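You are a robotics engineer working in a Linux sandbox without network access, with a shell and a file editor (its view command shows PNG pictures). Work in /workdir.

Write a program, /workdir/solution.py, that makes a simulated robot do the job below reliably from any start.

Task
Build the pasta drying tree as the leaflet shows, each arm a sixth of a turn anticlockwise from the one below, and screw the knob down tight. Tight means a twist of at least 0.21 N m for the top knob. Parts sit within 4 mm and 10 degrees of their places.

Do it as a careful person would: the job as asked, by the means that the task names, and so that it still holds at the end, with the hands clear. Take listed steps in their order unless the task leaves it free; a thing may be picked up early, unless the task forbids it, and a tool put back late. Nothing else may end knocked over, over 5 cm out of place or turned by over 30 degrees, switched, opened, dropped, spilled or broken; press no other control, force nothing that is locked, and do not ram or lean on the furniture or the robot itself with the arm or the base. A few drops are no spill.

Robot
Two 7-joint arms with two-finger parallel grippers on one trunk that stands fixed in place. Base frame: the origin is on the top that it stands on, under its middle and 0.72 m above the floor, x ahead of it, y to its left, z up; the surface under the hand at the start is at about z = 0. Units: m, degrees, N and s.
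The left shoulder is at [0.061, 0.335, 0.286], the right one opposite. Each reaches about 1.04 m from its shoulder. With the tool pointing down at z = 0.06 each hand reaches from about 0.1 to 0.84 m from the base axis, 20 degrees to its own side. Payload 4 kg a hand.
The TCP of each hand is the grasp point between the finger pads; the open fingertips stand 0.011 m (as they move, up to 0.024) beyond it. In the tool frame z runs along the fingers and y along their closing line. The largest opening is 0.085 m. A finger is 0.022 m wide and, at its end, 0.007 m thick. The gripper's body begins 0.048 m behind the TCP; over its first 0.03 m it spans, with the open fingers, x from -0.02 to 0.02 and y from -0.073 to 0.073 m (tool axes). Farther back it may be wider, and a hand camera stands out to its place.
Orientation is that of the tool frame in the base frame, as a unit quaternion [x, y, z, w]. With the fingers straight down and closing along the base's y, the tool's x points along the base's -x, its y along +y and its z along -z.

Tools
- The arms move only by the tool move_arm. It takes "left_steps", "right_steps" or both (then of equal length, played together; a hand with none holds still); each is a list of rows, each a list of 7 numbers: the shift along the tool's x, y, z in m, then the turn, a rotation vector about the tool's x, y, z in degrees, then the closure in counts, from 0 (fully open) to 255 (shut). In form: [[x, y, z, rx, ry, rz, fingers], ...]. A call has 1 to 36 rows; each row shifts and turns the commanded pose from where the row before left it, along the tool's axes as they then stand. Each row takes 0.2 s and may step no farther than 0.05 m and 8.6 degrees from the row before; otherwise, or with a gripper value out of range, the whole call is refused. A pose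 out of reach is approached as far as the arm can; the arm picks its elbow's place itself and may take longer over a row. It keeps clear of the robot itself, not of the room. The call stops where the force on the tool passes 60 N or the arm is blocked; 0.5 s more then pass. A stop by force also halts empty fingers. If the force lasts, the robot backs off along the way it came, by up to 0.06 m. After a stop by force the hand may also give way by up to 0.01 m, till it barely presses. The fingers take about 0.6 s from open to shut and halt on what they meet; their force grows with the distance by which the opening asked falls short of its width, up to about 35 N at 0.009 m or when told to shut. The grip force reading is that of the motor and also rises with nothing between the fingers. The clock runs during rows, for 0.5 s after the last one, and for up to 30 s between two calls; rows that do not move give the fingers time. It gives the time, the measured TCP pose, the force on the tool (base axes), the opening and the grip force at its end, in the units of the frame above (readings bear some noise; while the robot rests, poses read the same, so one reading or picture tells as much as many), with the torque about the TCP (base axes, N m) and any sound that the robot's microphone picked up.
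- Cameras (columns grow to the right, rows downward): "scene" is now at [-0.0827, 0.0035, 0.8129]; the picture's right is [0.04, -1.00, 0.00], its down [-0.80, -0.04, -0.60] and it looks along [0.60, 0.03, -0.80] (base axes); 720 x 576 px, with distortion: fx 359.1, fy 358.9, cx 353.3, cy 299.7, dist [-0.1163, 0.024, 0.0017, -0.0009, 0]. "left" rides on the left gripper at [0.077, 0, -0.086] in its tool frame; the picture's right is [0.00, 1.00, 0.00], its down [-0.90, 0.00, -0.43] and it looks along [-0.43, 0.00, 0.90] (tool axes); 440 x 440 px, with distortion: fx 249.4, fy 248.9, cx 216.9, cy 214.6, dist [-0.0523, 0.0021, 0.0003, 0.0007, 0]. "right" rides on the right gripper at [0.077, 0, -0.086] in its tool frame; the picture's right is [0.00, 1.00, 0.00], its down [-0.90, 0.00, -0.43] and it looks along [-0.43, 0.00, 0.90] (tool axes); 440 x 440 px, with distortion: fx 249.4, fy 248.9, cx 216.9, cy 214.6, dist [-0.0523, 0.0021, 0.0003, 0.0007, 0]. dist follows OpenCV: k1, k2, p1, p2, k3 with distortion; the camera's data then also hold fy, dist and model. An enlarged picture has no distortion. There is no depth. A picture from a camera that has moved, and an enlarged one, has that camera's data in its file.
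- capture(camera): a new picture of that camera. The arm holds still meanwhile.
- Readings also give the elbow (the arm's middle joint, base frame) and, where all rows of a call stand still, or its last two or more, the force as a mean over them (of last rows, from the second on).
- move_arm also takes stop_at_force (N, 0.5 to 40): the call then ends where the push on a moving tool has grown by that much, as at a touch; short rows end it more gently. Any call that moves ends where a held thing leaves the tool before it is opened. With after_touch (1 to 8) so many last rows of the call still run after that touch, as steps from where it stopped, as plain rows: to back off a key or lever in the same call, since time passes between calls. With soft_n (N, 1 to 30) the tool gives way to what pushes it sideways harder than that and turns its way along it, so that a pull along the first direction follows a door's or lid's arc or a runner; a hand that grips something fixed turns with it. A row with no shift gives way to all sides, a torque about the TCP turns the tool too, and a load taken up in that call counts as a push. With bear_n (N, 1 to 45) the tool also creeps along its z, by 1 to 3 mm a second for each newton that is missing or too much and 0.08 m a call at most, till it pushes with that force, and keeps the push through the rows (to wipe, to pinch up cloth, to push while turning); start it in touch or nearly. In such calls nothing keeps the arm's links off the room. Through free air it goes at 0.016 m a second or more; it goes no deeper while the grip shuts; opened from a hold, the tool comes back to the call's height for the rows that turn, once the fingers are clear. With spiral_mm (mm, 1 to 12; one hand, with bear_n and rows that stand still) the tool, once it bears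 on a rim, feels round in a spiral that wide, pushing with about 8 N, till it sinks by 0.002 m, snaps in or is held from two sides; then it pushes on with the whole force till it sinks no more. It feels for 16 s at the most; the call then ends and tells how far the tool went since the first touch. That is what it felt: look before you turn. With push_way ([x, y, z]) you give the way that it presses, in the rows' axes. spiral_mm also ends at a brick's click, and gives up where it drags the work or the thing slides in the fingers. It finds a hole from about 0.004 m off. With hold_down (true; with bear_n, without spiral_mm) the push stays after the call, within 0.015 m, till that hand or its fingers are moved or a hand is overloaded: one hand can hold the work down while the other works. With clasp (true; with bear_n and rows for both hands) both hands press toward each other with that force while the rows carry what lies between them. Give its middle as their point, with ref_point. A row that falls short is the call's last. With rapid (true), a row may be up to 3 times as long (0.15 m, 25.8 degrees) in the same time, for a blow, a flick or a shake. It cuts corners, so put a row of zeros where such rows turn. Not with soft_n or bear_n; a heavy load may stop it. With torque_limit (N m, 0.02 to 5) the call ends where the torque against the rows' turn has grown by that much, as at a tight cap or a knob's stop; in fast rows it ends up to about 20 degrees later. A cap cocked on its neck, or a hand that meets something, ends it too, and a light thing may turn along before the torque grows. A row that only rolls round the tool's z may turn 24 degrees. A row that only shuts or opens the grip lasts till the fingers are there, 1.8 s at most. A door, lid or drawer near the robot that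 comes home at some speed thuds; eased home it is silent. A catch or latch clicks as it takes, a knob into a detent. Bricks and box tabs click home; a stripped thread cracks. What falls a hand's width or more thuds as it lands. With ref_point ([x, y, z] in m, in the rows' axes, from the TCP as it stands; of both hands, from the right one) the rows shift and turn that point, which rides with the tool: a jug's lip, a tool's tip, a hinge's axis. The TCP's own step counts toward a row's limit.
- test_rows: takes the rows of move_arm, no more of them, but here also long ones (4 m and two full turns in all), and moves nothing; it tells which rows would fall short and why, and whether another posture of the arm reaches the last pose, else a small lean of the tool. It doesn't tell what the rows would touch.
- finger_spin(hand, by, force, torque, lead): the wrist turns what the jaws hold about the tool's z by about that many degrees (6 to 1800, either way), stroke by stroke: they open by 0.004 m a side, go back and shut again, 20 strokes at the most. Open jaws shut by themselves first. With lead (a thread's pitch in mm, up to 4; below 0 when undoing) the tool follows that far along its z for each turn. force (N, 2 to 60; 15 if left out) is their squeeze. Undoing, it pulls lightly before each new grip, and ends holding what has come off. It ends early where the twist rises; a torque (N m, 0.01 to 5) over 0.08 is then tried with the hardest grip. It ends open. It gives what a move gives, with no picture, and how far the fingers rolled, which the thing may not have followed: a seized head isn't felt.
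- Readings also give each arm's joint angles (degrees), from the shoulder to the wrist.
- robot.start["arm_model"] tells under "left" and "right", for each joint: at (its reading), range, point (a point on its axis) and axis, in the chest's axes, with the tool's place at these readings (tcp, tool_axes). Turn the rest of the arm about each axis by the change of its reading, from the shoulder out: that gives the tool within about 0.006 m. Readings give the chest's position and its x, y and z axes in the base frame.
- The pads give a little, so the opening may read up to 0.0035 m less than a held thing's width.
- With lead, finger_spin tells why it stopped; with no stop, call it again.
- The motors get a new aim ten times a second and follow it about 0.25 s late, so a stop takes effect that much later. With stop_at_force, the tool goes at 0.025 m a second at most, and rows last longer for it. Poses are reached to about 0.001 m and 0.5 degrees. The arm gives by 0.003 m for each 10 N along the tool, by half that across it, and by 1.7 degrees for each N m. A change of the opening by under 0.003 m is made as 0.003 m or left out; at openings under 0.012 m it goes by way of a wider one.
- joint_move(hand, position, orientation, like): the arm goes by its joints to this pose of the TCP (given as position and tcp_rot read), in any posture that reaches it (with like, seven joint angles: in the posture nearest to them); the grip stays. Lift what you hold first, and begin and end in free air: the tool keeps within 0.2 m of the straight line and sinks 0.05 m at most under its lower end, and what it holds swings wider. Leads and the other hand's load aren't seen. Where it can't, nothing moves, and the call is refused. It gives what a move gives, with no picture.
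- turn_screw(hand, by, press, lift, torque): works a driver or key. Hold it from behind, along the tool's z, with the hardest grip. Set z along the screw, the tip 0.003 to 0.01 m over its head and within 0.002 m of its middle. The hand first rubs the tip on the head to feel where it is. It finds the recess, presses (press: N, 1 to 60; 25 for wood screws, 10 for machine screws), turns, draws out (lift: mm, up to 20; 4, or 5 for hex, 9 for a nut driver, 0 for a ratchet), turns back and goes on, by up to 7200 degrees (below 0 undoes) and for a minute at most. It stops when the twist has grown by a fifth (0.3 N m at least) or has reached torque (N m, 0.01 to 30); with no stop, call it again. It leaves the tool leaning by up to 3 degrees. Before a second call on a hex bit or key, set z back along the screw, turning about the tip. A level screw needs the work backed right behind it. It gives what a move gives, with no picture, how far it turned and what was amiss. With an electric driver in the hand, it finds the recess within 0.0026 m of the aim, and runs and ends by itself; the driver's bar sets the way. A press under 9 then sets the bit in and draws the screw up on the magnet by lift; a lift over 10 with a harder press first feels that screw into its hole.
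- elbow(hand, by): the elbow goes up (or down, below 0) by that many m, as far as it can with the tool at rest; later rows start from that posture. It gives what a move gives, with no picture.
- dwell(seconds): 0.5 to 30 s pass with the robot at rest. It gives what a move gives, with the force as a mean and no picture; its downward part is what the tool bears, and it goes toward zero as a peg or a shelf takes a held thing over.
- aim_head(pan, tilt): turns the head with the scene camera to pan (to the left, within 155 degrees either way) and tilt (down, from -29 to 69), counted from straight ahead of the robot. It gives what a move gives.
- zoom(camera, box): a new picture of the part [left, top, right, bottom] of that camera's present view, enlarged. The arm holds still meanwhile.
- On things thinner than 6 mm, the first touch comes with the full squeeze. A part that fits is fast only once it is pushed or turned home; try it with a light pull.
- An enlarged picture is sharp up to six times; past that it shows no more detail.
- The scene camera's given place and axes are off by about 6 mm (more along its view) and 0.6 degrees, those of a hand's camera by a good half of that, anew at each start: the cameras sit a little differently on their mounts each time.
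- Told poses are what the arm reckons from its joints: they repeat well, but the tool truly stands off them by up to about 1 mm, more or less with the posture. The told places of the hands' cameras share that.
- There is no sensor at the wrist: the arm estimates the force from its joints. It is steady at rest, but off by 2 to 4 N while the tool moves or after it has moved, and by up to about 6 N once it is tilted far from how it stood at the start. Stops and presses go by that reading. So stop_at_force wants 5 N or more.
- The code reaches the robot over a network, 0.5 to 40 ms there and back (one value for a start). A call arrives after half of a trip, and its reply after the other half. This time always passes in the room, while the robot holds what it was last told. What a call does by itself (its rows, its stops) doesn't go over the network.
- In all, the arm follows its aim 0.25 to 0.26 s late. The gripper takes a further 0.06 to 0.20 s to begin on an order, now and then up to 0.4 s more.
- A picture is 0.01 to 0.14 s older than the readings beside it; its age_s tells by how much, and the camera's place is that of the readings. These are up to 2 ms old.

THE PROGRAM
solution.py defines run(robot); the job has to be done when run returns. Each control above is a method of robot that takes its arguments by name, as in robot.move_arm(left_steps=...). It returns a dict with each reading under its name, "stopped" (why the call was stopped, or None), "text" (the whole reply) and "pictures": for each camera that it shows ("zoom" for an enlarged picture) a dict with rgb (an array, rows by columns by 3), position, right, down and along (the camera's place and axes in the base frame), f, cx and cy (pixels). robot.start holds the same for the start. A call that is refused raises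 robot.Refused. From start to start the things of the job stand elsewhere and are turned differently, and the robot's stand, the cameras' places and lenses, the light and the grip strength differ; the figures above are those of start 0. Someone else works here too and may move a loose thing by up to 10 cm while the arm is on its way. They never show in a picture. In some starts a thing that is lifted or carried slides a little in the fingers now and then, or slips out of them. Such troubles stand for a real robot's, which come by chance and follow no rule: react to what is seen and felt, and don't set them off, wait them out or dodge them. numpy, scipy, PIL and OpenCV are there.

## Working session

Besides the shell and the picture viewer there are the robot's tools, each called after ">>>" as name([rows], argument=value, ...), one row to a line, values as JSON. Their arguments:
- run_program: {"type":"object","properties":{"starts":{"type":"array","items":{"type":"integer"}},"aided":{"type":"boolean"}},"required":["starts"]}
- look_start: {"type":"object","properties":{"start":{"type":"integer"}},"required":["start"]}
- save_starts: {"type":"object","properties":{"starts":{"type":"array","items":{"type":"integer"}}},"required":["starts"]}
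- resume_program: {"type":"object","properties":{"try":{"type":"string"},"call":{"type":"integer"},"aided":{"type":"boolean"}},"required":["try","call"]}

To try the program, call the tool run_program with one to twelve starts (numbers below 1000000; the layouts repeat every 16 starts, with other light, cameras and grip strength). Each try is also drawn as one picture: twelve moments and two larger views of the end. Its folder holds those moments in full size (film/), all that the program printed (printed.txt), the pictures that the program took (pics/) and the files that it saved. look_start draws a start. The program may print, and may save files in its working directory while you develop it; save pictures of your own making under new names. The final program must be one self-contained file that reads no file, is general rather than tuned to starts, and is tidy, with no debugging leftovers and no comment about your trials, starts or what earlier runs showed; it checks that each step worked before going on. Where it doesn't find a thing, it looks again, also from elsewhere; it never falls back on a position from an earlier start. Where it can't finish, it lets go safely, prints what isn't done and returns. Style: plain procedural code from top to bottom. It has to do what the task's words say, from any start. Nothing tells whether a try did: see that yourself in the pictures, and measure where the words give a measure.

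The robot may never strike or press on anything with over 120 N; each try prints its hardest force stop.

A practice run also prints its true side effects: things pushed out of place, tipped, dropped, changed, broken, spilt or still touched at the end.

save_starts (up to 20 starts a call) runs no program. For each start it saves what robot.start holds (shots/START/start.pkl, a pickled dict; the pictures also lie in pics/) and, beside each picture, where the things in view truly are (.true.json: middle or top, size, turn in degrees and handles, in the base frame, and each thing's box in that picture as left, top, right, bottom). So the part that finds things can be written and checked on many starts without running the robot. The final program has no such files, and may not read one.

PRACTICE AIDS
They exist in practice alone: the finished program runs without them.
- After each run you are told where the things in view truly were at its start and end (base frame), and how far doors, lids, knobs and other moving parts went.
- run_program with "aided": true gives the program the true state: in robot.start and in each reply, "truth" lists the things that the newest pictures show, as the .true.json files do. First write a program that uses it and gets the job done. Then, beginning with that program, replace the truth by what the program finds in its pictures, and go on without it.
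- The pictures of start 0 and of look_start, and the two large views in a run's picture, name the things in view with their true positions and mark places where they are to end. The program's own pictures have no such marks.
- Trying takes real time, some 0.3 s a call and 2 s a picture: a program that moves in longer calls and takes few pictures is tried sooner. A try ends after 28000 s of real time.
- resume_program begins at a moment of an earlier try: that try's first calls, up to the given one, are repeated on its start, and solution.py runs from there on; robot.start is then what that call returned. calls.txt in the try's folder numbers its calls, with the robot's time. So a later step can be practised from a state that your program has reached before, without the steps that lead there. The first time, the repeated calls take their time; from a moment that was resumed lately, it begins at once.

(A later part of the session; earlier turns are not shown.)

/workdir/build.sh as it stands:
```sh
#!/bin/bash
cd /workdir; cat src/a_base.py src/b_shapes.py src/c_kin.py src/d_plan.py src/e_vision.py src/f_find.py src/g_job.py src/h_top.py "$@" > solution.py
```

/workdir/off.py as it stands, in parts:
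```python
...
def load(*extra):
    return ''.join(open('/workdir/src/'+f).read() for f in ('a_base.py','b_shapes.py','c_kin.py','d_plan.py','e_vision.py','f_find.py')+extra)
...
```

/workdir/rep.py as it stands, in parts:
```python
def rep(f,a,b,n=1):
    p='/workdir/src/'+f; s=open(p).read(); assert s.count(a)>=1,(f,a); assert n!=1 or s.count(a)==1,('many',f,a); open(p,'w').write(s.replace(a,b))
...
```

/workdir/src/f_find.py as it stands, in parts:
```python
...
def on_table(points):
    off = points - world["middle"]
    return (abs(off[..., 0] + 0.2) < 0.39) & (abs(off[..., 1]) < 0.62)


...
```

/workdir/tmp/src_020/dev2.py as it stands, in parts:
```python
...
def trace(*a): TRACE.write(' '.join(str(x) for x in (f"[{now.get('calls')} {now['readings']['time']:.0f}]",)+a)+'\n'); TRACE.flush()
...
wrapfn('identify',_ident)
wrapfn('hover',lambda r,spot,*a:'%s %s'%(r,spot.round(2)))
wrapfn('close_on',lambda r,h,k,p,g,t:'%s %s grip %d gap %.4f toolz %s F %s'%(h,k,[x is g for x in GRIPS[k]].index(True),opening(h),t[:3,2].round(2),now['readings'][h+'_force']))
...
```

>>> run_program(starts=[35,44,56,41,42,43,46,47])

```text
start 35: the program ran to its end; ended at 6 s after 13 calls; force stops 0; side effects: none; picture: runs/021_start35/film.png
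truly, at the start (base frame, m): pasta tree foot middle [0.594, 0.072, 0.027], turned 3.0 degrees; wooden column middle [0.516, 0.346, 0.023], turned 80.0 degrees; hex spindle middle [0.524, 0.415, 0.022], turned 80.0 degrees; drying arm middle [0.493, -0.335, 0.015], turned -175.0 degrees; spacer ring middle [0.492, 0.47, 0.015], turned -51.0 degrees; drying arm middle [0.528, -0.247, 0.015], turned 1.0 degrees; spacer ring middle [0.667, 0.388, 0.013], turned 28.0 degrees; drying arm middle [0.675, -0.282, 0.007], turned -90.0 degrees; spacer ring middle [0.563, 0.511, 0.015], turned 10.0 degrees; drying arm middle [0.502, -0.197, 0.015], turned 2.0 degrees; spacer ring middle [0.628, 0.329, 0.015], turned -118.0 degrees; drying arm middle [0.534, -0.153, 0.015], turned -178.0 degrees; spacer ring middle [0.68, 0.432, 0.011], turned 62.0 degrees; drying arm middle [0.499, -0.111, 0.015], turned 2.0 degrees; top knob middle [0.516, 0.563, 0.027], turned -138.0 degrees; pasta tree leaflet middle [0.213, 0.032, 0.133], turned 93.0 degrees
truly, at the end (base frame, m): pasta tree foot middle [0.594, 0.072, 0.027], turned 3.0 degrees; wooden column middle [0.516, 0.346, 0.023], turned 80.0 degrees; hex spindle middle [0.524, 0.415, 0.022], turned 80.0 degrees; drying arm middle [0.493, -0.335, 0.015], turned -175.0 degrees; spacer ring middle [0.492, 0.47, 0.015], turned -51.0 degrees; drying arm middle [0.528, -0.247, 0.015], turned 1.0 degrees; spacer ring middle [0.667, 0.388, 0.013], turned 28.0 degrees; drying arm middle [0.675, -0.282, 0.007], turned -90.0 degrees; spacer ring middle [0.563, 0.511, 0.015], turned 10.0 degrees; drying arm middle [0.502, -0.197, 0.015], turned 2.0 degrees; spacer ring middle [0.628, 0.329, 0.015], turned -118.0 degrees; drying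 arm middle [0.534, -0.153, 0.015], turned -178.0 degrees; spacer ring middle [0.68, 0.432, 0.011], turned 62.0 degrees; drying arm middle [0.499, -0.111, 0.015], turned 2.0 degrees; top knob middle [0.516, 0.563, 0.027], turned -138.0 degrees; pasta tree leaflet middle [0.213, 0.032, 0.133], turned 93.0 degrees
back (most recent call last):
  File "solution.py", line 1954, in run
    else: _run(Proxy(robot))
          ~~~~^^^^^^^^^^^^^^
  File "solution.py", line 1852, in run
    persist(add_next_part if len(world["built"]) <= len(STEPS) else screw_knob)
    ~~~~~~~^^^^^^^^^^^^^^^^^^^^^^^^^^^^^^^^^^^^^^^^^^^^^^^^^^^^^^^^^^^^^^^^^^^^
  File "solution.py", line 1819, in persist
    take_stock()
    ~~~~~~~~~~^^
  File "solution.py", line 1802, in take_stock
    survey()
    ~~~~~~^^
  File "solution.py", line 1921, in g
    try: r=f(*a,**k)
           ~^^^^^^^^
  File "solution.py", line 1193, in survey
    view = look_over(hover(spot, tilts=np.roll([0, -20, 20], world["setbacks"] // 2)))
                     ~~~~~^^^^^^^^^^^^^^^^^^^^^^^^^^^^^^^^^^^^^^^^^^^^^^^^^^^^^^^^^^^
  File "solution.py", line 1925, in g
    t=after(r,*a,**k)
TypeError: <lambda>() got an unexpected keyword argument 'tilts'

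start 44: the program ran to its end; ended at 8 s after 13 calls; force stops 0; side effects: none; picture: runs/021_start44/film.png
truly, at the start (base frame, m): pasta tree foot middle [0.576, 0.109, 0.027], turned -1.0 degrees; wooden column middle [0.545, 0.349, 0.023], turned 88.0 degrees; hex spindle middle [0.543, 0.418, 0.022], turned 88.0 degrees; drying arm middle [0.562, -0.298, 0.015], turned 180.0 degrees; spacer ring middle [0.681, 0.362, 0.015], turned -168.0 degrees; drying arm middle [0.528, -0.255, 0.015], turned 0.0 degrees; drying arm middle [0.562, -0.212, 0.015], turned 180.0 degrees; spacer ring middle [0.468, 0.569, 0.015], turned 95.0 degrees; drying arm middle [0.529, -0.169, 0.015], turned 0.0 degrees; spacer ring middle [0.618, 0.545, 0.015], turned 180.0 degrees; drying arm middle [0.563, -0.126, 0.015], turned 180.0 degrees; spacer ring middle [0.428, 0.475, 0.015], turned 80.0 degrees; drying arm middle [0.529, -0.083, 0.015], turned 0.0 degrees; top knob middle [0.388, 0.218, 0.015], turned -77.0 degrees; arm board middle [0.546, -0.191, 0.004], turned 90.0 degrees; pasta tree leaflet middle [0.184, 0.031, 0.133], turned 97.0 degrees
truly, at the end (base frame, m): pasta tree foot middle [0.576, 0.109, 0.027], turned -1.0 degrees; wooden column middle [0.545, 0.349, 0.023], turned 88.0 degrees; hex spindle middle [0.543, 0.418, 0.022], turned 88.0 degrees; drying arm middle [0.562, -0.298, 0.015], turned 180.0 degrees; spacer ring middle [0.681, 0.362, 0.015], turned -168.0 degrees; drying arm middle [0.528, -0.255, 0.015], turned 0.0 degrees; spacer ring middle [0.682, 0.496, 0.015], turned 173.0 degrees; drying arm middle [0.562, -0.212, 0.015], turned 180.0 degrees; spacer ring middle [0.468, 0.569, 0.015], turned 95.0 degrees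; drying arm middle [0.529, -0.169, 0.015], turned 0.0 degrees; spacer ring middle [0.618, 0.545, 0.015], turned 180.0 degrees; drying arm middle [0.563, -0.126, 0.015], turned 180.0 degrees; spacer ring middle [0.428, 0.475, 0.015], turned 80.0 degrees; drying arm middle [0.529, -0.083, 0.015], turned 0.0 degrees; top knob middle [0.388, 0.218, 0.015], turned -77.0 degrees; arm board middle [0.546, -0.191, 0.004], turned 90.0 degrees
back (most recent call last):
  File "solution.py", line 1954, in run
    else: _run(Proxy(robot))
          ~~~~^^^^^^^^^^^^^^
  File "solution.py", line 1852, in run
    persist(add_next_part if len(world["built"]) <= len(STEPS) else screw_knob)
    ~~~~~~~^^^^^^^^^^^^^^^^^^^^^^^^^^^^^^^^^^^^^^^^^^^^^^^^^^^^^^^^^^^^^^^^^^^^
  File "solution.py", line 1819, in persist
    take_stock()
    ~~~~~~~~~~^^
  File "solution.py", line 1802, in take_stock
    survey()
    ~~~~~~^^
  File "solution.py", line 1921, in g
    try: r=f(*a,**k)
           ~^^^^^^^^
  File "solution.py", line 1193, in survey
    view = look_over(hover(spot, tilts=np.roll([0, -20, 20], world["setbacks"] // 2)))
                     ~~~~~^^^^^^^^^^^^^^^^^^^^^^^^^^^^^^^^^^^^^^^^^^^^^^^^^^^^^^^^^^^
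  File "solution.py", line 1925, in g
    t=after(r,*a,**k)
TypeError: <lambda>() got an unexpected keyword argument 'tilts'

start 56: the program ran to its end; ended at 6 s after 13 calls; force stops 0; side effects: none; picture: runs/021_start56/film.png
truly, at the start (base frame, m): pasta tree foot middle [0.534, 0.076, 0.027], turned 20.0 degrees; wooden column middle [0.489, 0.313, 0.023], turned 90.0 degrees; hex spindle middle [0.484, 0.382, 0.022], turned 90.0 degrees; drying arm middle [0.564, -0.377, 0.01], turned -10.0 degrees; spacer ring middle [0.337, 0.387, 0.012], turned -77.0 degrees; drying arm middle [0.45, -0.291, 0.015], turned -1.0 degrees; spacer ring middle [0.585, 0.246, 0.007], turned 119.0 degrees; drying arm middle [0.485, -0.249, 0.015], turned 179.0 degrees; spacer ring middle [0.417, 0.436, 0.015], turned 158.0 degrees; drying arm middle [0.452, -0.205, 0.015], turned -1.0 degrees; spacer ring middle [0.631, 0.413, 0.012], turned 109.0 degrees; drying arm middle [0.487, -0.163, 0.015], turned 179.0 degrees; spacer ring middle [0.567, 0.536, 0.015], turned -92.0 degrees; drying arm middle [0.454, -0.12, 0.015], turned -1.0 degrees; top knob middle [0.363, 0.532, 0.027], turned -70.0 degrees; arm board middle [0.468, -0.227, 0.004], turned 89.0 degrees
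truly, at the end (base frame, m): pasta tree foot middle [0.534, 0.076, 0.027], turned 20.0 degrees; wooden column middle [0.489, 0.313, 0.023], turned 90.0 degrees; hex spindle middle [0.484, 0.382, 0.022], turned 90.0 degrees; drying arm middle [0.564, -0.377, 0.01], turned -10.0 degrees; spacer ring middle [0.337, 0.387, 0.012], turned -77.0 degrees; drying arm middle [0.45, -0.291, 0.015], turned -1.0 degrees; spacer ring middle [0.585, 0.246, 0.007], turned 119.0 degrees; drying arm middle [0.485, -0.249, 0.015], turned 179.0 degrees; spacer ring middle [0.417, 0.436, 0.015], turned 158.0 degrees; drying arm middle [0.452, -0.205, 0.015], turned -1.0 degrees; spacer ring middle [0.631, 0.413, 0.012], turned 109.0 degrees; drying arm middle [0.487, -0.163, 0.015], turned 179.0 degrees; spacer ring middle [0.567, 0.536, 0.015], turned -92.0 degrees; drying arm middle [0.454, -0.12, 0.015], turned -1.0 degrees; top knob middle [0.363, 0.532, 0.027], turned -70.0 degrees; spindle board middle [0.485, 0.407, 0.012], turned 90.0 degrees
back (most recent call last):
  File "solution.py", line 1954, in run
    else: _run(Proxy(robot))
          ~~~~^^^^^^^^^^^^^^
  File "solution.py", line 1852, in run
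    persist(add_next_part if len(world["built"]) <= len(STEPS) else screw_knob)
    ~~~~~~~^^^^^^^^^^^^^^^^^^^^^^^^^^^^^^^^^^^^^^^^^^^^^^^^^^^^^^^^^^^^^^^^^^^^
  File "solution.py", line 1819, in persist
    take_stock()
    ~~~~~~~~~~^^
  File "solution.py", line 1802, in take_stock
    survey()
    ~~~~~~^^
  File "solution.py", line 1921, in g
    try: r=f(*a,**k)
           ~^^^^^^^^
  File "solution.py", line 1193, in survey
    view = look_over(hover(spot, tilts=np.roll([0, -20, 20], world["setbacks"] // 2)))
                     ~~~~~^^^^^^^^^^^^^^^^^^^^^^^^^^^^^^^^^^^^^^^^^^^^^^^^^^^^^^^^^^^
  File "solution.py", line 1925, in g
    t=after(r,*a,**k)
TypeError: <lambda>() got an unexpected keyword argument 'tilts'

start 41: the program ran to its end; ended at 5 s after 13 calls; force stops 0; side effects: none; picture: runs/021_start41/film.png
truly, at the start (base frame, m): pasta tree foot middle [0.534, -0.041, 0.027], turned 29.0 degrees; wooden column middle [0.48, 0.185, 0.023], turned 95.0 degrees; hex spindle middle [0.469, 0.253, 0.022], turned 95.0 degrees; drying arm middle [0.403, -0.477, 0.012], turned -165.0 degrees; spacer ring middle [0.608, 0.381, 0.012], turned -70.0 degrees; drying arm middle [0.454, -0.406, 0.015], turned -3.0 degrees; spacer ring middle [0.445, 0.378, 0.015], turned 32.0 degrees; drying arm middle [0.49, -0.365, 0.015], turned 177.0 degrees; spacer ring middle [0.501, 0.317, 0.015], turned -94.0 degrees; drying arm middle [0.458, -0.32, 0.015], turned -3.0 degrees; spacer ring middle [0.414, 0.32, 0.015], turned -16.0 degrees; drying arm middle [0.494, -0.279, 0.015], turned 177.0 degrees; spacer ring middle [0.384, 0.409, 0.012], turned -149.0 degrees; drying arm middle [0.462, -0.234, 0.015], turned -3.0 degrees;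 top knob middle [0.358, 0.352, 0.027], turned -131.0 degrees; spindle board middle [0.468, 0.278, 0.012], turned 95.0 degrees
truly, at the end (base frame, m): pasta tree foot middle [0.534, -0.041, 0.027], turned 29.0 degrees; wooden column middle [0.48, 0.185, 0.023], turned 95.0 degrees; hex spindle middle [0.469, 0.253, 0.022], turned 95.0 degrees; drying arm middle [0.403, -0.477, 0.012], turned -165.0 degrees; spacer ring middle [0.608, 0.381, 0.012], turned -70.0 degrees; drying arm middle [0.454, -0.406, 0.015], turned -3.0 degrees; spacer ring middle [0.445, 0.378, 0.015], turned 32.0 degrees; drying arm middle [0.49, -0.365, 0.015], turned 177.0 degrees; spacer ring middle [0.501, 0.317, 0.015], turned -94.0 degrees; drying arm middle [0.458, -0.32, 0.015], turned -3.0 degrees; spacer ring middle [0.414, 0.32, 0.015], turned -16.0 degrees; drying arm middle [0.494, -0.279, 0.015], turned 177.0 degrees; spacer ring middle [0.384, 0.409, 0.012], turned -149.0 degrees; drying arm middle [0.462, -0.234, 0.015], turned -3.0 degrees; top knob middle [0.358, 0.352, 0.027], turned -131.0 degrees; spindle board middle [0.468, 0.278, 0.012], turned 95.0 degrees
back (most recent call last):
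  File "solution.py", line 1954, in run
    else: _run(Proxy(robot))
          ~~~~^^^^^^^^^^^^^^
  File "solution.py", line 1852, in run
    persist(add_next_part if len(world["built"]) <= len(STEPS) else screw_knob)
    ~~~~~~~^^^^^^^^^^^^^^^^^^^^^^^^^^^^^^^^^^^^^^^^^^^^^^^^^^^^^^^^^^^^^^^^^^^^
  File "solution.py", line 1819, in persist
    take_stock()
    ~~~~~~~~~~^^
  File "solution.py", line 1802, in take_stock
    survey()
    ~~~~~~^^
  File "solution.py", line 1921, in g
    try: r=f(*a,**k)
           ~^^^^^^^^
  File "solution.py", line 1193, in survey
    view = look_over(hover(spot, tilts=np.roll([0, -20, 20], world["setbacks"] // 2)))
                     ~~~~~^^^^^^^^^^^^^^^^^^^^^^^^^^^^^^^^^^^^^^^^^^^^^^^^^^^^^^^^^^^
  File "solution.py", line 1925, in g
    t=after(r,*a,**k)
TypeError: <lambda>() got an unexpected keyword argument 'tilts'

start 42: the program ran to its end; ended at 6 s after 13 calls; force stops 0; side effects: none; picture: runs/021_start42/film.png
truly, at the start (base frame, m): pasta tree foot middle [0.577, 0.098, 0.027], turned 80.0 degrees; wooden column middle [0.53, 0.346, 0.023], turned 90.0 degrees; hex spindle middle [0.524, 0.415, 0.022], turned 90.0 degrees; drying arm middle [0.589, -0.285, 0.015], turned -179.0 degrees; spacer ring middle [0.59, 0.294, 0.007], turned 31.0 degrees; drying arm middle [0.554, -0.242, 0.015], turned 1.0 degrees; spacer ring middle [0.501, 0.577, 0.012], turned -62.0 degrees; drying arm middle [0.587, -0.199, 0.015], turned -179.0 degrees; spacer ring middle [0.656, 0.409, 0.015], turned 13.0 degrees; drying arm middle [0.552, -0.156, 0.015], turned 1.0 degrees; spacer ring middle [0.368, 0.409, 0.007], turned -32.0 degrees; drying arm middle [0.585, -0.113, 0.015], turned -179.0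 degrees; spacer ring middle [0.67, 0.484, 0.013], turned 67.0 degrees; drying arm middle [0.55, -0.07, 0.015], turned 1.0 degrees; top knob middle [0.373, 0.575, 0.019], turned 109.0 degrees; spindle board middle [0.525, 0.44, 0.012], turned 90.0 degrees
truly, at the end (base frame, m): pasta tree foot middle [0.577, 0.098, 0.027], turned 80.0 degrees; wooden column middle [0.53, 0.346, 0.023], turned 90.0 degrees; hex spindle middle [0.524, 0.415, 0.022], turned 90.0 degrees; drying arm middle [0.589, -0.285, 0.015], turned -179.0 degrees; spacer ring middle [0.59, 0.294, 0.007], turned 31.0 degrees; drying arm middle [0.554, -0.242, 0.015], turned 1.0 degrees; spacer ring middle [0.501, 0.577, 0.012], turned -62.0 degrees; drying arm middle [0.587, -0.199, 0.015], turned -179.0 degrees; spacer ring middle [0.656, 0.409, 0.015], turned 13.0 degrees; drying arm middle [0.552, -0.156, 0.015], turned 1.0 degrees; spacer ring middle [0.368, 0.409, 0.007], turned -32.0 degrees; drying arm middle [0.585, -0.113, 0.015], turned -179.0 degrees; spacer ring middle [0.67, 0.484, 0.013], turned 67.0 degrees; drying arm middle [0.55, -0.07, 0.015], turned 1.0 degrees; top knob middle [0.373, 0.575, 0.019], turned 109.0 degrees; pasta tree leaflet middle [0.191, 0.038, 0.133], turned 92.0 degrees
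back (most recent call last):
  File "solution.py", line 1954, in run
    else: _run(Proxy(robot))
          ~~~~^^^^^^^^^^^^^^
  File "solution.py", line 1852, in run
    persist(add_next_part if len(world["built"]) <= len(STEPS) else screw_knob)
    ~~~~~~~^^^^^^^^^^^^^^^^^^^^^^^^^^^^^^^^^^^^^^^^^^^^^^^^^^^^^^^^^^^^^^^^^^^^
  File "solution.py", line 1819, in persist
    take_stock()
    ~~~~~~~~~~^^
  File "solution.py", line 1802, in take_stock
    survey()
    ~~~~~~^^
  File "solution.py", line 1921, in g
    try: r=f(*a,**k)
           ~^^^^^^^^
  File "solution.py", line 1193, in survey
    view = look_over(hover(spot, tilts=np.roll([0, -20, 20], world["setbacks"] // 2)))
                     ~~~~~^^^^^^^^^^^^^^^^^^^^^^^^^^^^^^^^^^^^^^^^^^^^^^^^^^^^^^^^^^^
  File "solution.py", line 1925, in g
    t=after(r,*a,**k)
TypeError: <lambda>() got an unexpected keyword argument 'tilts'

start 43: the program ran to its end; ended at 6 s after 13 calls; force stops 0; side effects: none; picture: runs/021_start43/film.png
truly, at the start (base frame, m): pasta tree foot middle [0.492, -0.023, 0.027], turned 93.0 degrees; wooden column middle [0.468, 0.191, 0.023], turned 91.0 degrees; hex spindle middle [0.462, 0.26, 0.022], turned 91.0 degrees; drying arm middle [0.491, -0.449, 0.015], turned -177.0 degrees; spacer ring middle [0.591, 0.399, 0.015], turned 129.0 degrees; drying arm middle [0.455, -0.408, 0.015], turned 3.0 degrees; spacer ring middle [0.609, 0.351, 0.012], turned -155.0 degrees; drying arm middle [0.487, -0.363, 0.015], turned -177.0 degrees; spacer ring middle [0.577, 0.15, 0.012], turned -18.0 degrees; drying arm middle [0.45, -0.322, 0.015], turned 3.0 degrees; spacer ring middle [0.475, 0.42, 0.013], turned -164.0 degrees; drying arm middle [0.482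, -0.277, 0.015], turned -177.0 degrees; spacer ring middle [0.535, 0.407, 0.015], turned -167.0 degrees; drying arm middle [0.446, -0.236, 0.015], turned 3.0 degrees; top knob middle [0.341, 0.347, 0.027], turned 60.0 degrees; spindle board middle [0.462, 0.285, 0.012], turned 91.0 degrees
truly, at the end (base frame, m): pasta tree foot middle [0.492, -0.023, 0.027], turned 93.0 degrees; wooden column middle [0.468, 0.191, 0.023], turned 91.0 degrees; hex spindle middle [0.462, 0.26, 0.022], turned 91.0 degrees; drying arm middle [0.491, -0.449, 0.015], turned -177.0 degrees; spacer ring middle [0.591, 0.399, 0.015], turned 129.0 degrees; drying arm middle [0.455, -0.408, 0.015], turned 3.0 degrees; spacer ring middle [0.609, 0.351, 0.012], turned -155.0 degrees; drying arm middle [0.487, -0.363, 0.015], turned -177.0 degrees; spacer ring middle [0.577, 0.15, 0.012], turned -18.0 degrees; drying arm middle [0.45, -0.322, 0.015], turned 3.0 degrees; spacer ring middle [0.475, 0.42, 0.013], turned -164.0 degrees; drying arm middle [0.482, -0.277, 0.015], turned -177.0 degrees; spacer ring middle [0.535, 0.407, 0.015], turned -167.0 degrees; drying arm middle [0.446, -0.236, 0.015], turned 3.0 degrees; top knob middle [0.341, 0.347, 0.027], turned 60.0 degrees; arm board middle [0.469, -0.343, 0.004], turned 93.0 degrees
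back (most recent call last):
  File "solution.py", line 1954, in run
    else: _run(Proxy(robot))
          ~~~~^^^^^^^^^^^^^^
  File "solution.py", line 1852, in run
    persist(add_next_part if len(world["built"]) <= len(STEPS) else screw_knob)
    ~~~~~~~^^^^^^^^^^^^^^^^^^^^^^^^^^^^^^^^^^^^^^^^^^^^^^^^^^^^^^^^^^^^^^^^^^^^
  File "solution.py", line 1819, in persist
    take_stock()
    ~~~~~~~~~~^^
  File "solution.py", line 1802, in take_stock
    survey()
    ~~~~~~^^
  File "solution.py", line 1921, in g
    try: r=f(*a,**k)
           ~^^^^^^^^
  File "solution.py", line 1193, in survey
    view = look_over(hover(spot, tilts=np.roll([0, -20, 20], world["setbacks"] // 2)))
                     ~~~~~^^^^^^^^^^^^^^^^^^^^^^^^^^^^^^^^^^^^^^^^^^^^^^^^^^^^^^^^^^^
  File "solution.py", line 1925, in g
    t=after(r,*a,**k)
TypeError: <lambda>() got an unexpected keyword argument 'tilts'

start 46: the program ran to its end; ended at 6 s after 13 calls; force stops 0; side effects: none; picture: runs/021_start46/film.png
truly, at the start (base frame, m): pasta tree foot middle [0.59, 0.147, 0.027], turned 160.0 degrees; wooden column middle [0.53, 0.346, 0.023], turned 90.0 degrees; hex spindle middle [0.525, 0.415, 0.022], turned 90.0 degrees; drying arm middle [0.535, -0.31, 0.015], turned 175.0 degrees; spacer ring middle [0.661, 0.321, 0.015], turned 72.0 degrees; drying arm middle [0.505, -0.264, 0.015], turned -5.0 degrees; spacer ring middle [0.378, 0.387, 0.012], turned -48.0 degrees; drying arm middle [0.543, -0.225, 0.015], turned 175.0 degrees; spacer ring middle [0.61, 0.301, 0.012], turned -20.0 degrees; drying arm middle [0.514, -0.179, 0.015], turned -5.0 degrees; spacer ring middle [0.495, 0.55, 0.015], turned 10.0 degrees; drying arm middle [0.552, -0.139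, 0.015], turned 175.0 degrees; spacer ring middle [0.375, 0.582, 0.007], turned -83.0 degrees; drying arm middle [0.522, -0.093, 0.015], turned -5.0 degrees; top knob middle [0.68, 0.586, 0.019], turned 2.0 degrees; spindle board middle [0.525, 0.44, 0.012], turned 90.0 degrees
truly, at the end (base frame, m): pasta tree foot middle [0.59, 0.147, 0.027], turned 160.0 degrees; wooden column middle [0.53, 0.346, 0.023], turned 90.0 degrees; hex spindle middle [0.525, 0.415, 0.022], turned 90.0 degrees; drying arm middle [0.535, -0.31, 0.015], turned 175.0 degrees; spacer ring middle [0.661, 0.321, 0.015], turned 72.0 degrees; drying arm middle [0.505, -0.264, 0.015], turned -5.0 degrees; spacer ring middle [0.378, 0.387, 0.012], turned -48.0 degrees; drying arm middle [0.543, -0.225, 0.015], turned 175.0 degrees; spacer ring middle [0.61, 0.301, 0.012], turned -20.0 degrees; drying arm middle [0.514, -0.179, 0.015], turned -5.0 degrees; spacer ring middle [0.495, 0.55, 0.015], turned 10.0 degrees; drying arm middle [0.552, -0.139, 0.015], turned 175.0 degrees; spacer ring middle [0.375, 0.582, 0.007], turned -83.0 degrees; drying arm middle [0.522, -0.093, 0.015], turned -5.0 degrees; top knob middle [0.68, 0.586, 0.019], turned 2.0 degrees; spindle board middle [0.525, 0.44, 0.012], turned 90.0 degrees
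back (most recent call last):
  File "solution.py", line 1954, in run
    else: _run(Proxy(robot))
          ~~~~^^^^^^^^^^^^^^
  File "solution.py", line 1852, in run
    persist(add_next_part if len(world["built"]) <= len(STEPS) else screw_knob)
    ~~~~~~~^^^^^^^^^^^^^^^^^^^^^^^^^^^^^^^^^^^^^^^^^^^^^^^^^^^^^^^^^^^^^^^^^^^^
  File "solution.py", line 1819, in persist
    take_stock()
    ~~~~~~~~~~^^
  File "solution.py", line 1802, in take_stock
    survey()
    ~~~~~~^^
  File "solution.py", line 1921, in g
    try: r=f(*a,**k)
           ~^^^^^^^^
  File "solution.py", line 1193, in survey
    view = look_over(hover(spot, tilts=np.roll([0, -20, 20], world["setbacks"] // 2)))
                     ~~~~~^^^^^^^^^^^^^^^^^^^^^^^^^^^^^^^^^^^^^^^^^^^^^^^^^^^^^^^^^^^
  File "solution.py", line 1925, in g
    t=after(r,*a,**k)
TypeError: <lambda>() got an unexpected keyword argument 'tilts'

start 47: the program ran to its end; ended at 7 s after 13 calls; force stops 0; side effects: none; picture: runs/021_start47/film.png
truly, at the start (base frame, m): pasta tree foot middle [0.456, 0.115, 0.027], turned 86.0 degrees; wooden column middle [0.454, 0.313, 0.023], turned 85.0 degrees; hex spindle middle [0.456, 0.382, 0.022], turned 85.0 degrees; drying arm middle [0.544, -0.388, 0.01], turned 0.0 degrees; spacer ring middle [0.578, 0.321, 0.015], turned -32.0 degrees; drying arm middle [0.495, -0.315, 0.015], turned 2.0 degrees; spacer ring middle [0.572, 0.243, 0.007], turned 31.0 degrees; drying arm middle [0.527, -0.272, 0.015], turned -178.0 degrees; spacer ring middle [0.395, 0.516, 0.015], turned 12.0 degrees; drying arm middle [0.492, -0.23, 0.015], turned 2.0 degrees; spacer ring middle [0.508, 0.483, 0.015], turned 128.0 degrees; drying arm middle [0.634, -0.096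, 0.012], turned 78.0 degrees; spacer ring middle [0.559, 0.516, 0.015], turned -161.0 degrees; drying arm middle [0.49, -0.144, 0.015], turned 2.0 degrees; top knob middle [0.593, 0.416, 0.027], turned 4.0 degrees; spindle board middle [0.459, 0.407, 0.012], turned 85.0 degrees
truly, at the end (base frame, m): pasta tree foot middle [0.456, 0.115, 0.027], turned 86.0 degrees; wooden column middle [0.454, 0.313, 0.023], turned 85.0 degrees; hex spindle middle [0.456, 0.382, 0.022], turned 85.0 degrees; drying arm middle [0.544, -0.388, 0.01], turned 0.0 degrees; spacer ring middle [0.578, 0.321, 0.015], turned -32.0 degrees; drying arm middle [0.495, -0.315, 0.015], turned 2.0 degrees; spacer ring middle [0.572, 0.243, 0.007], turned 31.0 degrees; drying arm middle [0.527, -0.272, 0.015], turned -178.0 degrees; spacer ring middle [0.395, 0.516, 0.015], turned 12.0 degrees; drying arm middle [0.492, -0.23, 0.015], turned 2.0 degrees; spacer ring middle [0.508, 0.483, 0.015], turned 128.0 degrees; drying arm middle [0.634, -0.096, 0.012], turned 78.0 degrees; spacer ring middle [0.559, 0.516, 0.015], turned -161.0 degrees; drying arm middle [0.49, -0.144, 0.015], turned 2.0 degrees; top knob middle [0.593, 0.416, 0.027], turned 4.0 degrees; spindle board middle [0.459, 0.407, 0.012], turned 85.0 degrees
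back (most recent call last):
  File "solution.py", line 1954, in run
    else: _run(Proxy(robot))
          ~~~~^^^^^^^^^^^^^^
  File "solution.py", line 1852, in run
    persist(add_next_part if len(world["built"]) <= len(STEPS) else screw_knob)
    ~~~~~~~^^^^^^^^^^^^^^^^^^^^^^^^^^^^^^^^^^^^^^^^^^^^^^^^^^^^^^^^^^^^^^^^^^^^
  File "solution.py", line 1819, in persist
    take_stock()
    ~~~~~~~~~~^^
  File "solution.py", line 1802, in take_stock
    survey()
    ~~~~~~^^
  File "solution.py", line 1921, in g
    try: r=f(*a,**k)
           ~^^^^^^^^
  File "solution.py", line 1193, in survey
    view = look_over(hover(spot, tilts=np.roll([0, -20, 20], world["setbacks"] // 2)))
                     ~~~~~^^^^^^^^^^^^^^^^^^^^^^^^^^^^^^^^^^^^^^^^^^^^^^^^^^^^^^^^^^^
  File "solution.py", line 1925, in g
    t=after(r,*a,**k)
TypeError: <lambda>() got an unexpected keyword argument 'tilts'
```

```bash
cd /workdir && sed -i "s/lambda r,spot,\*a:/lambda r,spot,*a,**k:/" src/dev2.py && python3 - <<'E'
import json,glob,numpy as np
for n in range(16):
    T={}
    for f in glob.glob(f'shots/{n}/**/*.true.json',recursive=True):
        d=json.load(open(f)); d=d['things'] if isinstance(d,dict) else d
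        for t in d: T[(t['name'],tuple(t['centre']))]=t
    m=[t['centre'] for t in T.values() if 'board' in t['name']]
    if len(m)<2: print(n,len(m)); continue
    mid=np.mean(m,0); P=np.array([t['centre'] for t in T.values() if 'leaflet' not in t['name']])-mid
    print(n,mid.round(2)[:2],'x %.3f %.3f y %.3f %.3f'%(P[:,0].min(),P[:,0].max(),P[:,1].min(),P[:,1].max()),[round(t['yaw']) for t in T.values() if 'board' in t['name']],np.round(np.diff(m,axis=0)[0][:2],3))
E
```

```text
0 0
1 1
2 1
3 1
4 1
5 1
6 1
7 1
8 1
9 1
10 1
11 1
12 1
13 [0.24 0.26] x -0.213 0.136 y -0.483 0.448 [95, 92] [ 0.013 -0.629]
14 0
15 0
```

```bash
cd /workdir && python3 - <<'E'
import pickle,glob,numpy as np
from off import *
exec(load('g_job.py','h_top.py'))
for run in sorted(glob.glob('runs/01[89]*')+glob.glob('runs/02[01]*')):
    try: S=pickle.load(open(run+'/states.pkl','rb'))
    except: continue
    k=sorted(S)[min(70,len(S)-1)]; w,a,_=pickle.loads(S[k]); n=int(run.split('start')[1])%16
    T={}
    for f in glob.glob(f'shots/{n}/**/*.true.json',recursive=True):
        d=json.load(open(f)); d=d['things'] if isinstance(d,dict) else d
        for t in d: T[(t['name'],tuple(t['centre']))]=t
    if 'middle' not in w: continue
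    P=np.array([t['centre'] for t in T.values() if 'leaflet' not in t['name']])-w['middle']
    print(n,w['middle'].round(2)[:2],'x %.3f %.3f y %.3f %.3f'%(P[:,0].min(),P[:,0].max(),P[:,1].min(),P[:,1].max()),end=' | ')
E
./build.sh src/dev.py src/dev2.py
```

```text
0 [0.52 0.11] x -0.146 0.107 y -0.442 0.433 | 1 [0.48 0.08] x -0.151 0.159 y -0.442 0.452 | 6 [ 0.47 -0.04] x -0.144 0.160 y -0.440 0.460 | 13 [0.24 0.26] x -0.217 0.132 y -0.484 0.447 | 2 [0.53 0.12] x -0.163 0.134 y -0.424 0.463 | 3 [0.52 0.11] x -0.024 0.164 y -0.447 0.451 | 4 [0.47 0.07] x -0.106 0.148 y -0.441 0.459 | 5 [0.47 0.08] x -0.134 0.157 y -0.432 0.417 | 6 [ 0.47 -0.04] x -0.144 0.160 y -0.440 0.460 | 7 [0.48 0.08] x -0.160 0.151 y -0.429 0.447 | 12 [0.54 0.13] x -0.148 0.146 y -0.430 0.437 | 13 [0.24 0.26] x -0.217 0.132 y -0.484 0.447 | 0 [0.51 0.1 ] x -0.138 0.115 y -0.438 0.437 | 2 [0.52 0.12] x -0.155 0.142 y -0.424 0.463 | 4 [0.47 0.07] x -0.106 0.148 y -0.441 0.459 | 8 [0.48 0.09] x -0.139 0.155 y -0.469 0.444 | 3 [0.52 0.11] x -0.024 0.164 y -0.447 0.451 | 9 [ 0.48 -0.03] x -0.118 0.132 y -0.445 0.441 | 10 [0.54 0.13] x -0.176 0.126 y -0.417 0.445 | 11 [ 0.46 -0.03] x -0.115 0.153 y -0.421 0.448 | 12 [0.54 0.13] x -0.148 0.146 y -0.430 0.437 | 14 [0.52 0.12] x -0.149 0.156 y -0.430 0.466 | 15 [0.48 0.08] x -0.085 0.154 y -0.468 0.436 | 8 [0.48 0.09] x -0.139 0.155 y -0.469 0.444 | 
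```

```bash
cd /workdir && python3 - <<'E'
from rep import *
rep('f_find.py','(abs(off[..., 0] + 0.2) < 0.39)','(abs(off[..., 0] + 0.2) < 0.4)')
E
./build.sh src/dev.py src/dev2.py
```

```text
(no output)
```

>>> run_program(starts=[35,56,41,42])

```text
start 35: the program ran to its end; ended at 1097 s after 619 calls; force stops 0; side effects: none; picture: runs/022_start35/film.png
truly, at the start (base frame, m): pasta tree foot middle [0.594, 0.072, 0.027], turned 3.0 degrees; wooden column middle [0.516, 0.346, 0.023], turned 80.0 degrees; hex spindle middle [0.524, 0.415, 0.022], turned 80.0 degrees; drying arm middle [0.493, -0.335, 0.015], turned -175.0 degrees; spacer ring middle [0.492, 0.47, 0.015], turned -51.0 degrees; drying arm middle [0.528, -0.247, 0.015], turned 1.0 degrees; spacer ring middle [0.667, 0.388, 0.013], turned 28.0 degrees; drying arm middle [0.675, -0.282, 0.007], turned -90.0 degrees; spacer ring middle [0.563, 0.511, 0.015], turned 10.0 degrees; drying arm middle [0.502, -0.197, 0.015], turned 2.0 degrees; spacer ring middle [0.628, 0.329, 0.015], turned -118.0 degrees; drying arm middle [0.534, -0.153, 0.015], turned -178.0 degrees; spacer ring middle [0.68, 0.432, 0.011], turned 62.0 degrees; drying arm middle [0.499, -0.111, 0.015], turned 2.0 degrees; top knob middle [0.516, 0.563, 0.027], turned -138.0 degrees; pasta tree leaflet middle [0.213, 0.032, 0.133], turned 93.0 degrees
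truly, at the end (base frame, m): pasta tree foot middle [0.594, 0.072, 0.027], turned 3.0 degrees; wooden column middle [0.594, 0.072, 0.098], turned -173.0 degrees; hex spindle middle [0.594, 0.072, 0.243], turned -176.0 degrees; drying arm middle [0.556, 0.135, 0.319], turned 121.0 degrees; spacer ring middle [0.594, 0.073, 0.249], turned -103.0 degrees; drying arm middle [0.631, 0.135, 0.291], turned 59.0 degrees; spacer ring middle [0.594, 0.073, 0.221], turned -12.0 degrees; drying arm middle [0.636, 0.013, 0.235], turned -55.0 degrees; spacer ring middle [0.594, 0.073, 0.277], turned -47.0 degrees; drying arm middle [0.667, 0.073, 0.263], turned 0.0 degrees; spacer ring middle [0.594, 0.073, 0.193], turned -141.0 degrees; drying arm middle [0.521, 0.066, 0.179], turned -175.0 degrees; spacer ring middle [0.593, 0.072, 0.305], turned 1.0 degrees; drying arm middle [0.564, 0.006, 0.207], turned -114.0 degrees; top knob middle [0.594, 0.072, 0.345], turned -142.0 degrees; arm board middle [0.52, -0.218, 0.004], turned 92.0 degrees
Setback: the fingers did not close on the ring.
Setback: the arm has shifted in the fingers.
Setback: no ring is within reach.
The tree is built and its knob is tight.

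start 56: the program ran to its end; ended at 817 s after 412 calls; force stops 0; side effects: none; picture: runs/022_start56/film.png
truly, at the start (base frame, m): pasta tree foot middle [0.534, 0.076, 0.027], turned 20.0 degrees; wooden column middle [0.489, 0.313, 0.023], turned 90.0 degrees; hex spindle middle [0.484, 0.382, 0.022], turned 90.0 degrees; drying arm middle [0.564, -0.377, 0.01], turned -10.0 degrees; spacer ring middle [0.337, 0.387, 0.012], turned -77.0 degrees; drying arm middle [0.45, -0.291, 0.015], turned -1.0 degrees; spacer ring middle [0.585, 0.246, 0.007], turned 119.0 degrees; drying arm middle [0.485, -0.249, 0.015], turned 179.0 degrees; spacer ring middle [0.417, 0.436, 0.015], turned 158.0 degrees; drying arm middle [0.452, -0.205, 0.015], turned -1.0 degrees; spacer ring middle [0.631, 0.413, 0.012], turned 109.0 degrees; drying arm middle [0.487, -0.163, 0.015], turned 179.0 degrees; spacer ring middle [0.567, 0.536, 0.015], turned -92.0 degrees; drying arm middle [0.454, -0.12, 0.015], turned -1.0 degrees; top knob middle [0.363, 0.532, 0.027], turned -70.0 degrees; arm board middle [0.468, -0.227, 0.004], turned 89.0 degrees
truly, at the end (base frame, m): pasta tree foot middle [0.534, 0.076, 0.027], turned 20.0 degrees; wooden column middle [0.534, 0.076, 0.098], turned -160.0 degrees; hex spindle middle [0.534, 0.076, 0.243], turned 142.0 degrees; drying arm middle [0.547, 0.148, 0.319], turned 80.0 degrees; spacer ring middle [0.534, 0.076, 0.249], turned 23.0 degrees; drying arm middle [0.604, 0.098, 0.291], turned 17.0 degrees; spacer ring middle [0.534, 0.076, 0.193], turned 125.0 degrees; drying arm middle [0.59, 0.028, 0.263], turned -40.0 degrees; spacer ring middle [0.534, 0.076, 0.277], turned 141.0 degrees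; drying arm middle [0.523, 0.004, 0.235], turned -99.0 degrees; spacer ring middle [0.534, 0.076, 0.221], turned 42.0 degrees; drying arm middle [0.476, 0.12, 0.179], turned 142.0 degrees; spacer ring middle [0.534, 0.076, 0.305], turned -161.0 degrees; drying arm middle [0.467, 0.048, 0.207], turned -158.0 degrees; top knob middle [0.534, 0.076, 0.345], turned 171.0 degrees; arm board middle [0.468, -0.227, 0.004], turned 89.0 degrees
The tree is built and its knob is tight.

start 41: the program ran to its end; ended at 842 s after 425 calls; force stops 0; side effects: none; picture: runs/022_start41/film.png
truly, at the start (base frame, m): pasta tree foot middle [0.534, -0.041, 0.027], turned 29.0 degrees; wooden column middle [0.48, 0.185, 0.023], turned 95.0 degrees; hex spindle middle [0.469, 0.253, 0.022], turned 95.0 degrees; drying arm middle [0.403, -0.477, 0.012], turned -165.0 degrees; spacer ring middle [0.608, 0.381, 0.012], turned -70.0 degrees; drying arm middle [0.454, -0.406, 0.015], turned -3.0 degrees; spacer ring middle [0.445, 0.378, 0.015], turned 32.0 degrees; drying arm middle [0.49, -0.365, 0.015], turned 177.0 degrees; spacer ring middle [0.501, 0.317, 0.015], turned -94.0 degrees; drying arm middle [0.458, -0.32, 0.015], turned -3.0 degrees; spacer ring middle [0.414, 0.32, 0.015], turned -16.0 degrees; drying arm middle [0.494, -0.279, 0.015], turned 177.0 degrees; spacer ring middle [0.384, 0.409, 0.012], turned -149.0 degrees; drying arm middle [0.462, -0.234, 0.015], turned -3.0 degrees; top knob middle [0.358, 0.352, 0.027], turned -131.0 degrees; spindle board middle [0.468, 0.278, 0.012], turned 95.0 degrees
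truly, at the end (base frame, m): pasta tree foot middle [0.534, -0.041, 0.027], turned 29.0 degrees; wooden column middle [0.533, -0.041, 0.098], turned 30.0 degrees; hex spindle middle [0.533, -0.041, 0.243], turned 151.0 degrees; drying arm middle [0.469, -0.076, 0.319], turned -151.0 degrees; spacer ring middle [0.533, -0.041, 0.277], turned -98.0 degrees; drying arm middle [0.473, 0.0, 0.291], turned 146.0 degrees; spacer ring middle [0.533, -0.041, 0.249], turned -38.0 degrees; drying arm middle [0.536, 0.033, 0.263], turned 88.0 degrees; spacer ring middle [0.533, -0.04, 0.193], turned -120.0 degrees; drying arm middle [0.597, -0.004, 0.235], turned 29.0 degrees; spacer ring middle [0.534, -0.04, 0.221], turned -75.0 degrees; drying arm middle [0.597, -0.077, 0.207], turned -30.0 degrees; spacer ring middle [0.533, -0.041, 0.305], turned 104.0 degrees; drying arm middle [0.536, -0.113, 0.179], turned -88.0 degrees; top knob middle [0.533, -0.041, 0.345], turned 178.0 degrees; spindle board middle [0.468, 0.28, 0.012], turned 95.0 degrees
The tree is built and its knob is tight.

start 42: the program ran to its end; ended at 1122 s after 637 calls; force stops 0; side effects: none; picture: runs/022_start42/film.png
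truly, at the start (base frame, m): pasta tree foot middle [0.577, 0.098, 0.027], turned 80.0 degrees; wooden column middle [0.53, 0.346, 0.023], turned 90.0 degrees; hex spindle middle [0.524, 0.415, 0.022], turned 90.0 degrees; drying arm middle [0.589, -0.285, 0.015], turned -179.0 degrees; spacer ring middle [0.59, 0.294, 0.007], turned 31.0 degrees; drying arm middle [0.554, -0.242, 0.015], turned 1.0 degrees; spacer ring middle [0.501, 0.577, 0.012], turned -62.0 degrees; drying arm middle [0.587, -0.199, 0.015], turned -179.0 degrees; spacer ring middle [0.656, 0.409, 0.015], turned 13.0 degrees; drying arm middle [0.552, -0.156, 0.015], turned 1.0 degrees; spacer ring middle [0.368, 0.409, 0.007], turned -32.0 degrees; drying arm middle [0.585, -0.113, 0.015], turned -179.0 degrees; spacer ring middle [0.67, 0.484, 0.013], turned 67.0 degrees; drying arm middle [0.55, -0.07, 0.015], turned 1.0 degrees; top knob middle [0.373, 0.575, 0.019], turned 109.0 degrees; spindle board middle [0.525, 0.44, 0.012], turned 90.0 degrees
truly, at the end (base frame, m): pasta tree foot middle [0.577, 0.098, 0.027], turned 80.0 degrees; wooden column middle [0.577, 0.098, 0.098], turned -160.0 degrees; hex spindle middle [0.577, 0.098, 0.243], turned 141.0 degrees; drying arm middle [0.507, 0.078, 0.319], turned -163.0 degrees; spacer ring middle [0.577, 0.098, 0.193], turned 42.0 degrees; drying arm middle [0.526, 0.15, 0.291], turned 135.0 degrees; spacer ring middle [0.578, 0.098, 0.305], turned -145.0 degrees; drying arm middle [0.592, 0.17, 0.263], turned 78.0 degrees; spacer ring middle [0.577, 0.098, 0.221], turned -138.0 degrees; drying arm middle [0.646, 0.125, 0.235], turned 21.0 degrees; spacer ring middle [0.577, 0.098, 0.249], turned -174.0 degrees; drying arm middle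 [0.634, 0.053, 0.207], turned -39.0 degrees; spacer ring middle [0.577, 0.098, 0.277], turned 12.0 degrees; drying arm middle [0.566, 0.026, 0.179], turned -99.0 degrees; top knob middle [0.577, 0.098, 0.345], turned -6.0 degrees; arm board middle [0.569, -0.178, 0.004], turned 91.0 degrees
Setback: a move was stopped (stopped (left hand): the held thing left the tool; the commanded pose is now the measured one).
Setback: the ring has shifted in the fingers.
Setback: no clear way for the arm.
The tree is built and its knob is tight.
```

```bash
cd /workdir; cat > tb.sh <<'E'
#!/bin/bash
# tb.sh RUN before after : trace round setbacks
grep -n -B${2:-3} -A${3:-3} -E '!!|STOP|SOUND|refused' runs/$1/trace.txt | cut -d: -f2- | sed -E 's/^[0-9]+-//' | cut -c1-170
E
chmod +x tb.sh; ./tb.sh 022_start35 4 4 | grep -v 'STOP finger_spin' | head -70; echo; ./tb.sh 022_start42 3 6 | head -60
```

```text
[232 314] lower right rest -0.9 gap 0.0276 F [-1.5, -1.7, 4.0] 
[235 316] look_on_tree #100 arm 0.73 [ 1.4 -0.5  1. ] lean 5.2 head 0.9
[235 316] add_next_part === 5 arm cpu 77
[238 322] identify #101 0.63 ring [667.6 388.8  12.7] lean 33.6 head 68.7
[243 328] !! close_on the fingers did not close on the ring
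[245 333] hover left [0.67 0.39 0.  ]
[247 333] identify #103 0.84 ring [698.8 365.6   7. ] lean 0.0 head 101.8
[247 333] survey done
[250 342] identify #104 0.64 ring [699.7 363.8   7. ] lean 0.0 head 104.8
--
[289 409] close_on left arm grip 1 gap 0.0100 toolz [-0.05 -0.03 -1.  ] F [1.9, 1.2, 1.4]
[292 412] check_load #110 left 0.55 [142.4   8.9  12.7] lean 147.8 head -0.0
[292 412] hand_over done
[301 433] check_load #111 left 0.60 [118.2  10.2  18.7] lean 146.3 head 8.2
[301 433] !! hand_over the arm has shifted in the fingers
[302 434] survey done
[311 452] check_load #112 left 0.80 [118.    8.3  18.8] lean 146.6 head 7.3
[315 456] close_on right arm grip 0 gap 0.0276 toolz [ 0.22  0.36 -0.91] F [1.6, -0.2, 0.9]
[318 459] check_load #113 right 0.85 [-11.3  -4.8  18.4] lean 128.1 head 19.7
--
[427 626] sight_seat #132 arm tip 0.59 moved [ 1.2 -0.5  0. ] lean 0.0 head 0.0 aim 0.1
[430 631] lower left rest 1.6 gap 0.0272 F [-0.4, 0.4, 7.2] 
[433 634] look_on_tree #133 arm 0.67 [-0.2  0.7  3.9] lean 4.7 head -0.7
[433 634] add_next_part === 11 arm cpu 99
[433 634] !! pick no ring is within reach
[436 640] hover right [-0.07 -0.46  0.  ]
[440 645] hover right [ 0.24 -0.47  0.  ]
[442 645] identify #136 0.00 None 
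[449 664] hover right [ 0.12 -0.23  0.  ]
--
 the force on the tool changed 
[596 872] add_next_part === 14 knob cpu 130
 960.0', 'strokes: 6']
 720.0', 'strokes: 5']
 560.0', 'strokes: 6', 'stopped: the twist at the wrist rose to the torque asked for']
 46.0', 'strokes: 2', 'stopped: the twist at the wrist rose to the torque asked for']
[603 1077] look_on_tree #184 knob 0.88 [-0.5 -0.   0.8] lean 1.5 head 1.2
[605 1080] hover left [0.59 0.07 0.33]
[606 1080] arm_offsets #185 [11.7 12.  11.5  6.8  5.7  7.1]

[209 280] identify #85 0.74 ring [656.  411.5  15. ] lean 0.0 head 16.6
[214 286] close_on left ring grip 0 gap 0.0248 toolz [ 0.66 -0.43 -0.62] F [-1.5, 1.8, 1.6]
[217 288] check_load #86 left 0.65 [-7.1 11.4 18.2] lean 127.5 head -57.3
[220 292] SOUND heard: thud []
[220 292] STOP joint_move stopped (left hand): the held thing left the tool; the commanded pose is now the measured one
[220 294] !! travel a move was stopped (stopped (left hand): the held thing left the tool; the commanded pose is now the measured one)
[225 302] hover right [0.38 0.17 0.  ]
[227 302] identify #88 0.52 ring [727.  164.3  14. ] lean 49.5 head 92.1
[228 302] identify #89 0.35 knob [424.4 295.1  14.5] lean 86.5 head -88.4
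[229 302] identify #90 0.00 None 
[230 302] identify #91 0.00 None 
[232 312] hover left [0.73 0.16 0.  ]
--
[364 503] close_on right ring grip 0 gap 0.0248 toolz [-0.02  0.96 -0.29] F [1.7, 1.9, -2.2]
[367 505] check_load #146 right 0.61 [-13.2   2.5 -18.5] lean 53.3 head -12.9
[367 505] hand_over done
[367 505] refused joint_move it found no way there; nothing moved
[368 508] refused joint_move it found no way there; nothing moved
[378 529] check_load #147 right 0.54 [-7.5 -2.8 21.6] lean 146.8 head 20.7
[378 529] !! sight_seat the ring has shifted in the fingers
[379 530] survey done
[387 544] check_load #148 right 0.82 [-12.   -5.4  18.8] lean 129.1 head 20.4
[390 548] close_on left ring grip 0 gap 0.0230 toolz [ 0.22 -0.24 -0.95] F [-1.6, 2.3, 1.6]
[393 550] check_load #149 left 0.75 [ -8.3  10.1 -18.4] lean 51.2 head -49.5
[393 550] hand_over done
[400 567] check_load #150 left 0.65 [-8.8 -8.9 18.4] lean 128.9 head 43.5
--
[508 735] add_next_part === 10 ring cpu 125
[511 738] identify #170 0.70 arm [ 480.7 -244.2   15. ] lean 0.0 head 1.4
[514 742] close_on right arm grip 1 gap 0.0101 toolz [ 0. -0. -1.] F [0.0, 0.2, 0.9]
[521 757] !! travel no clear way for the arm
[522 758] survey done
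[527 767] check_load #171 right 0.74 [99.6 -1.1 22.1] lean 179.6 head -0.2
[530 771] close_on left arm grip 0 gap 0.0277 toolz [ 0.63 -0.74 -0.25] F [-0.3, 0.9, 0.2]
[533 774] check_load #172 left 0.71 [ 12.1   4.2 -19.3] lean 51.6 head -160.9
[533 774] hand_over done
[541 789] check_load #173 left 0.77 [11.7 -3.6 19.9] lean 130.5 head 162.6
--
[611 898] add_next_part === 14 knob cpu 133
 820.0', 'strokes: 6']
 730.0', 'strokes: 5']
[614 1020] STOP finger_spin the twist at the wrist rose to the torque asked for
 689.0', 'strokes: 6', 'stopped: the twist at the wrist rose to the torque asked for']
[615 1089] STOP finger_spin the twist at the wrist rose to the torque asked for
 36.0', 'strokes: 2', 'stopped: the twist at the wrist rose to the torque asked for']
[618 1105] look_on_tree #186 knob 0.88 [-0.2 -0.5 -0.2] lean 1.1 head -0.7
[620 1108] hover left [0.58 0.1  0.33]
[621 1108] arm_offsets #187 [5.8 5.1 5.2 2.1]
[624 1111] look_on_tree #188 knob 0.86 [-0.5 -0.7  0. ] lean 1.1 head -1.2
[629 1116] close_on left knob grip 0 gap 0.0313 toolz [-0.  0. -1.] F [1.5, 2.1, 2.2]
```

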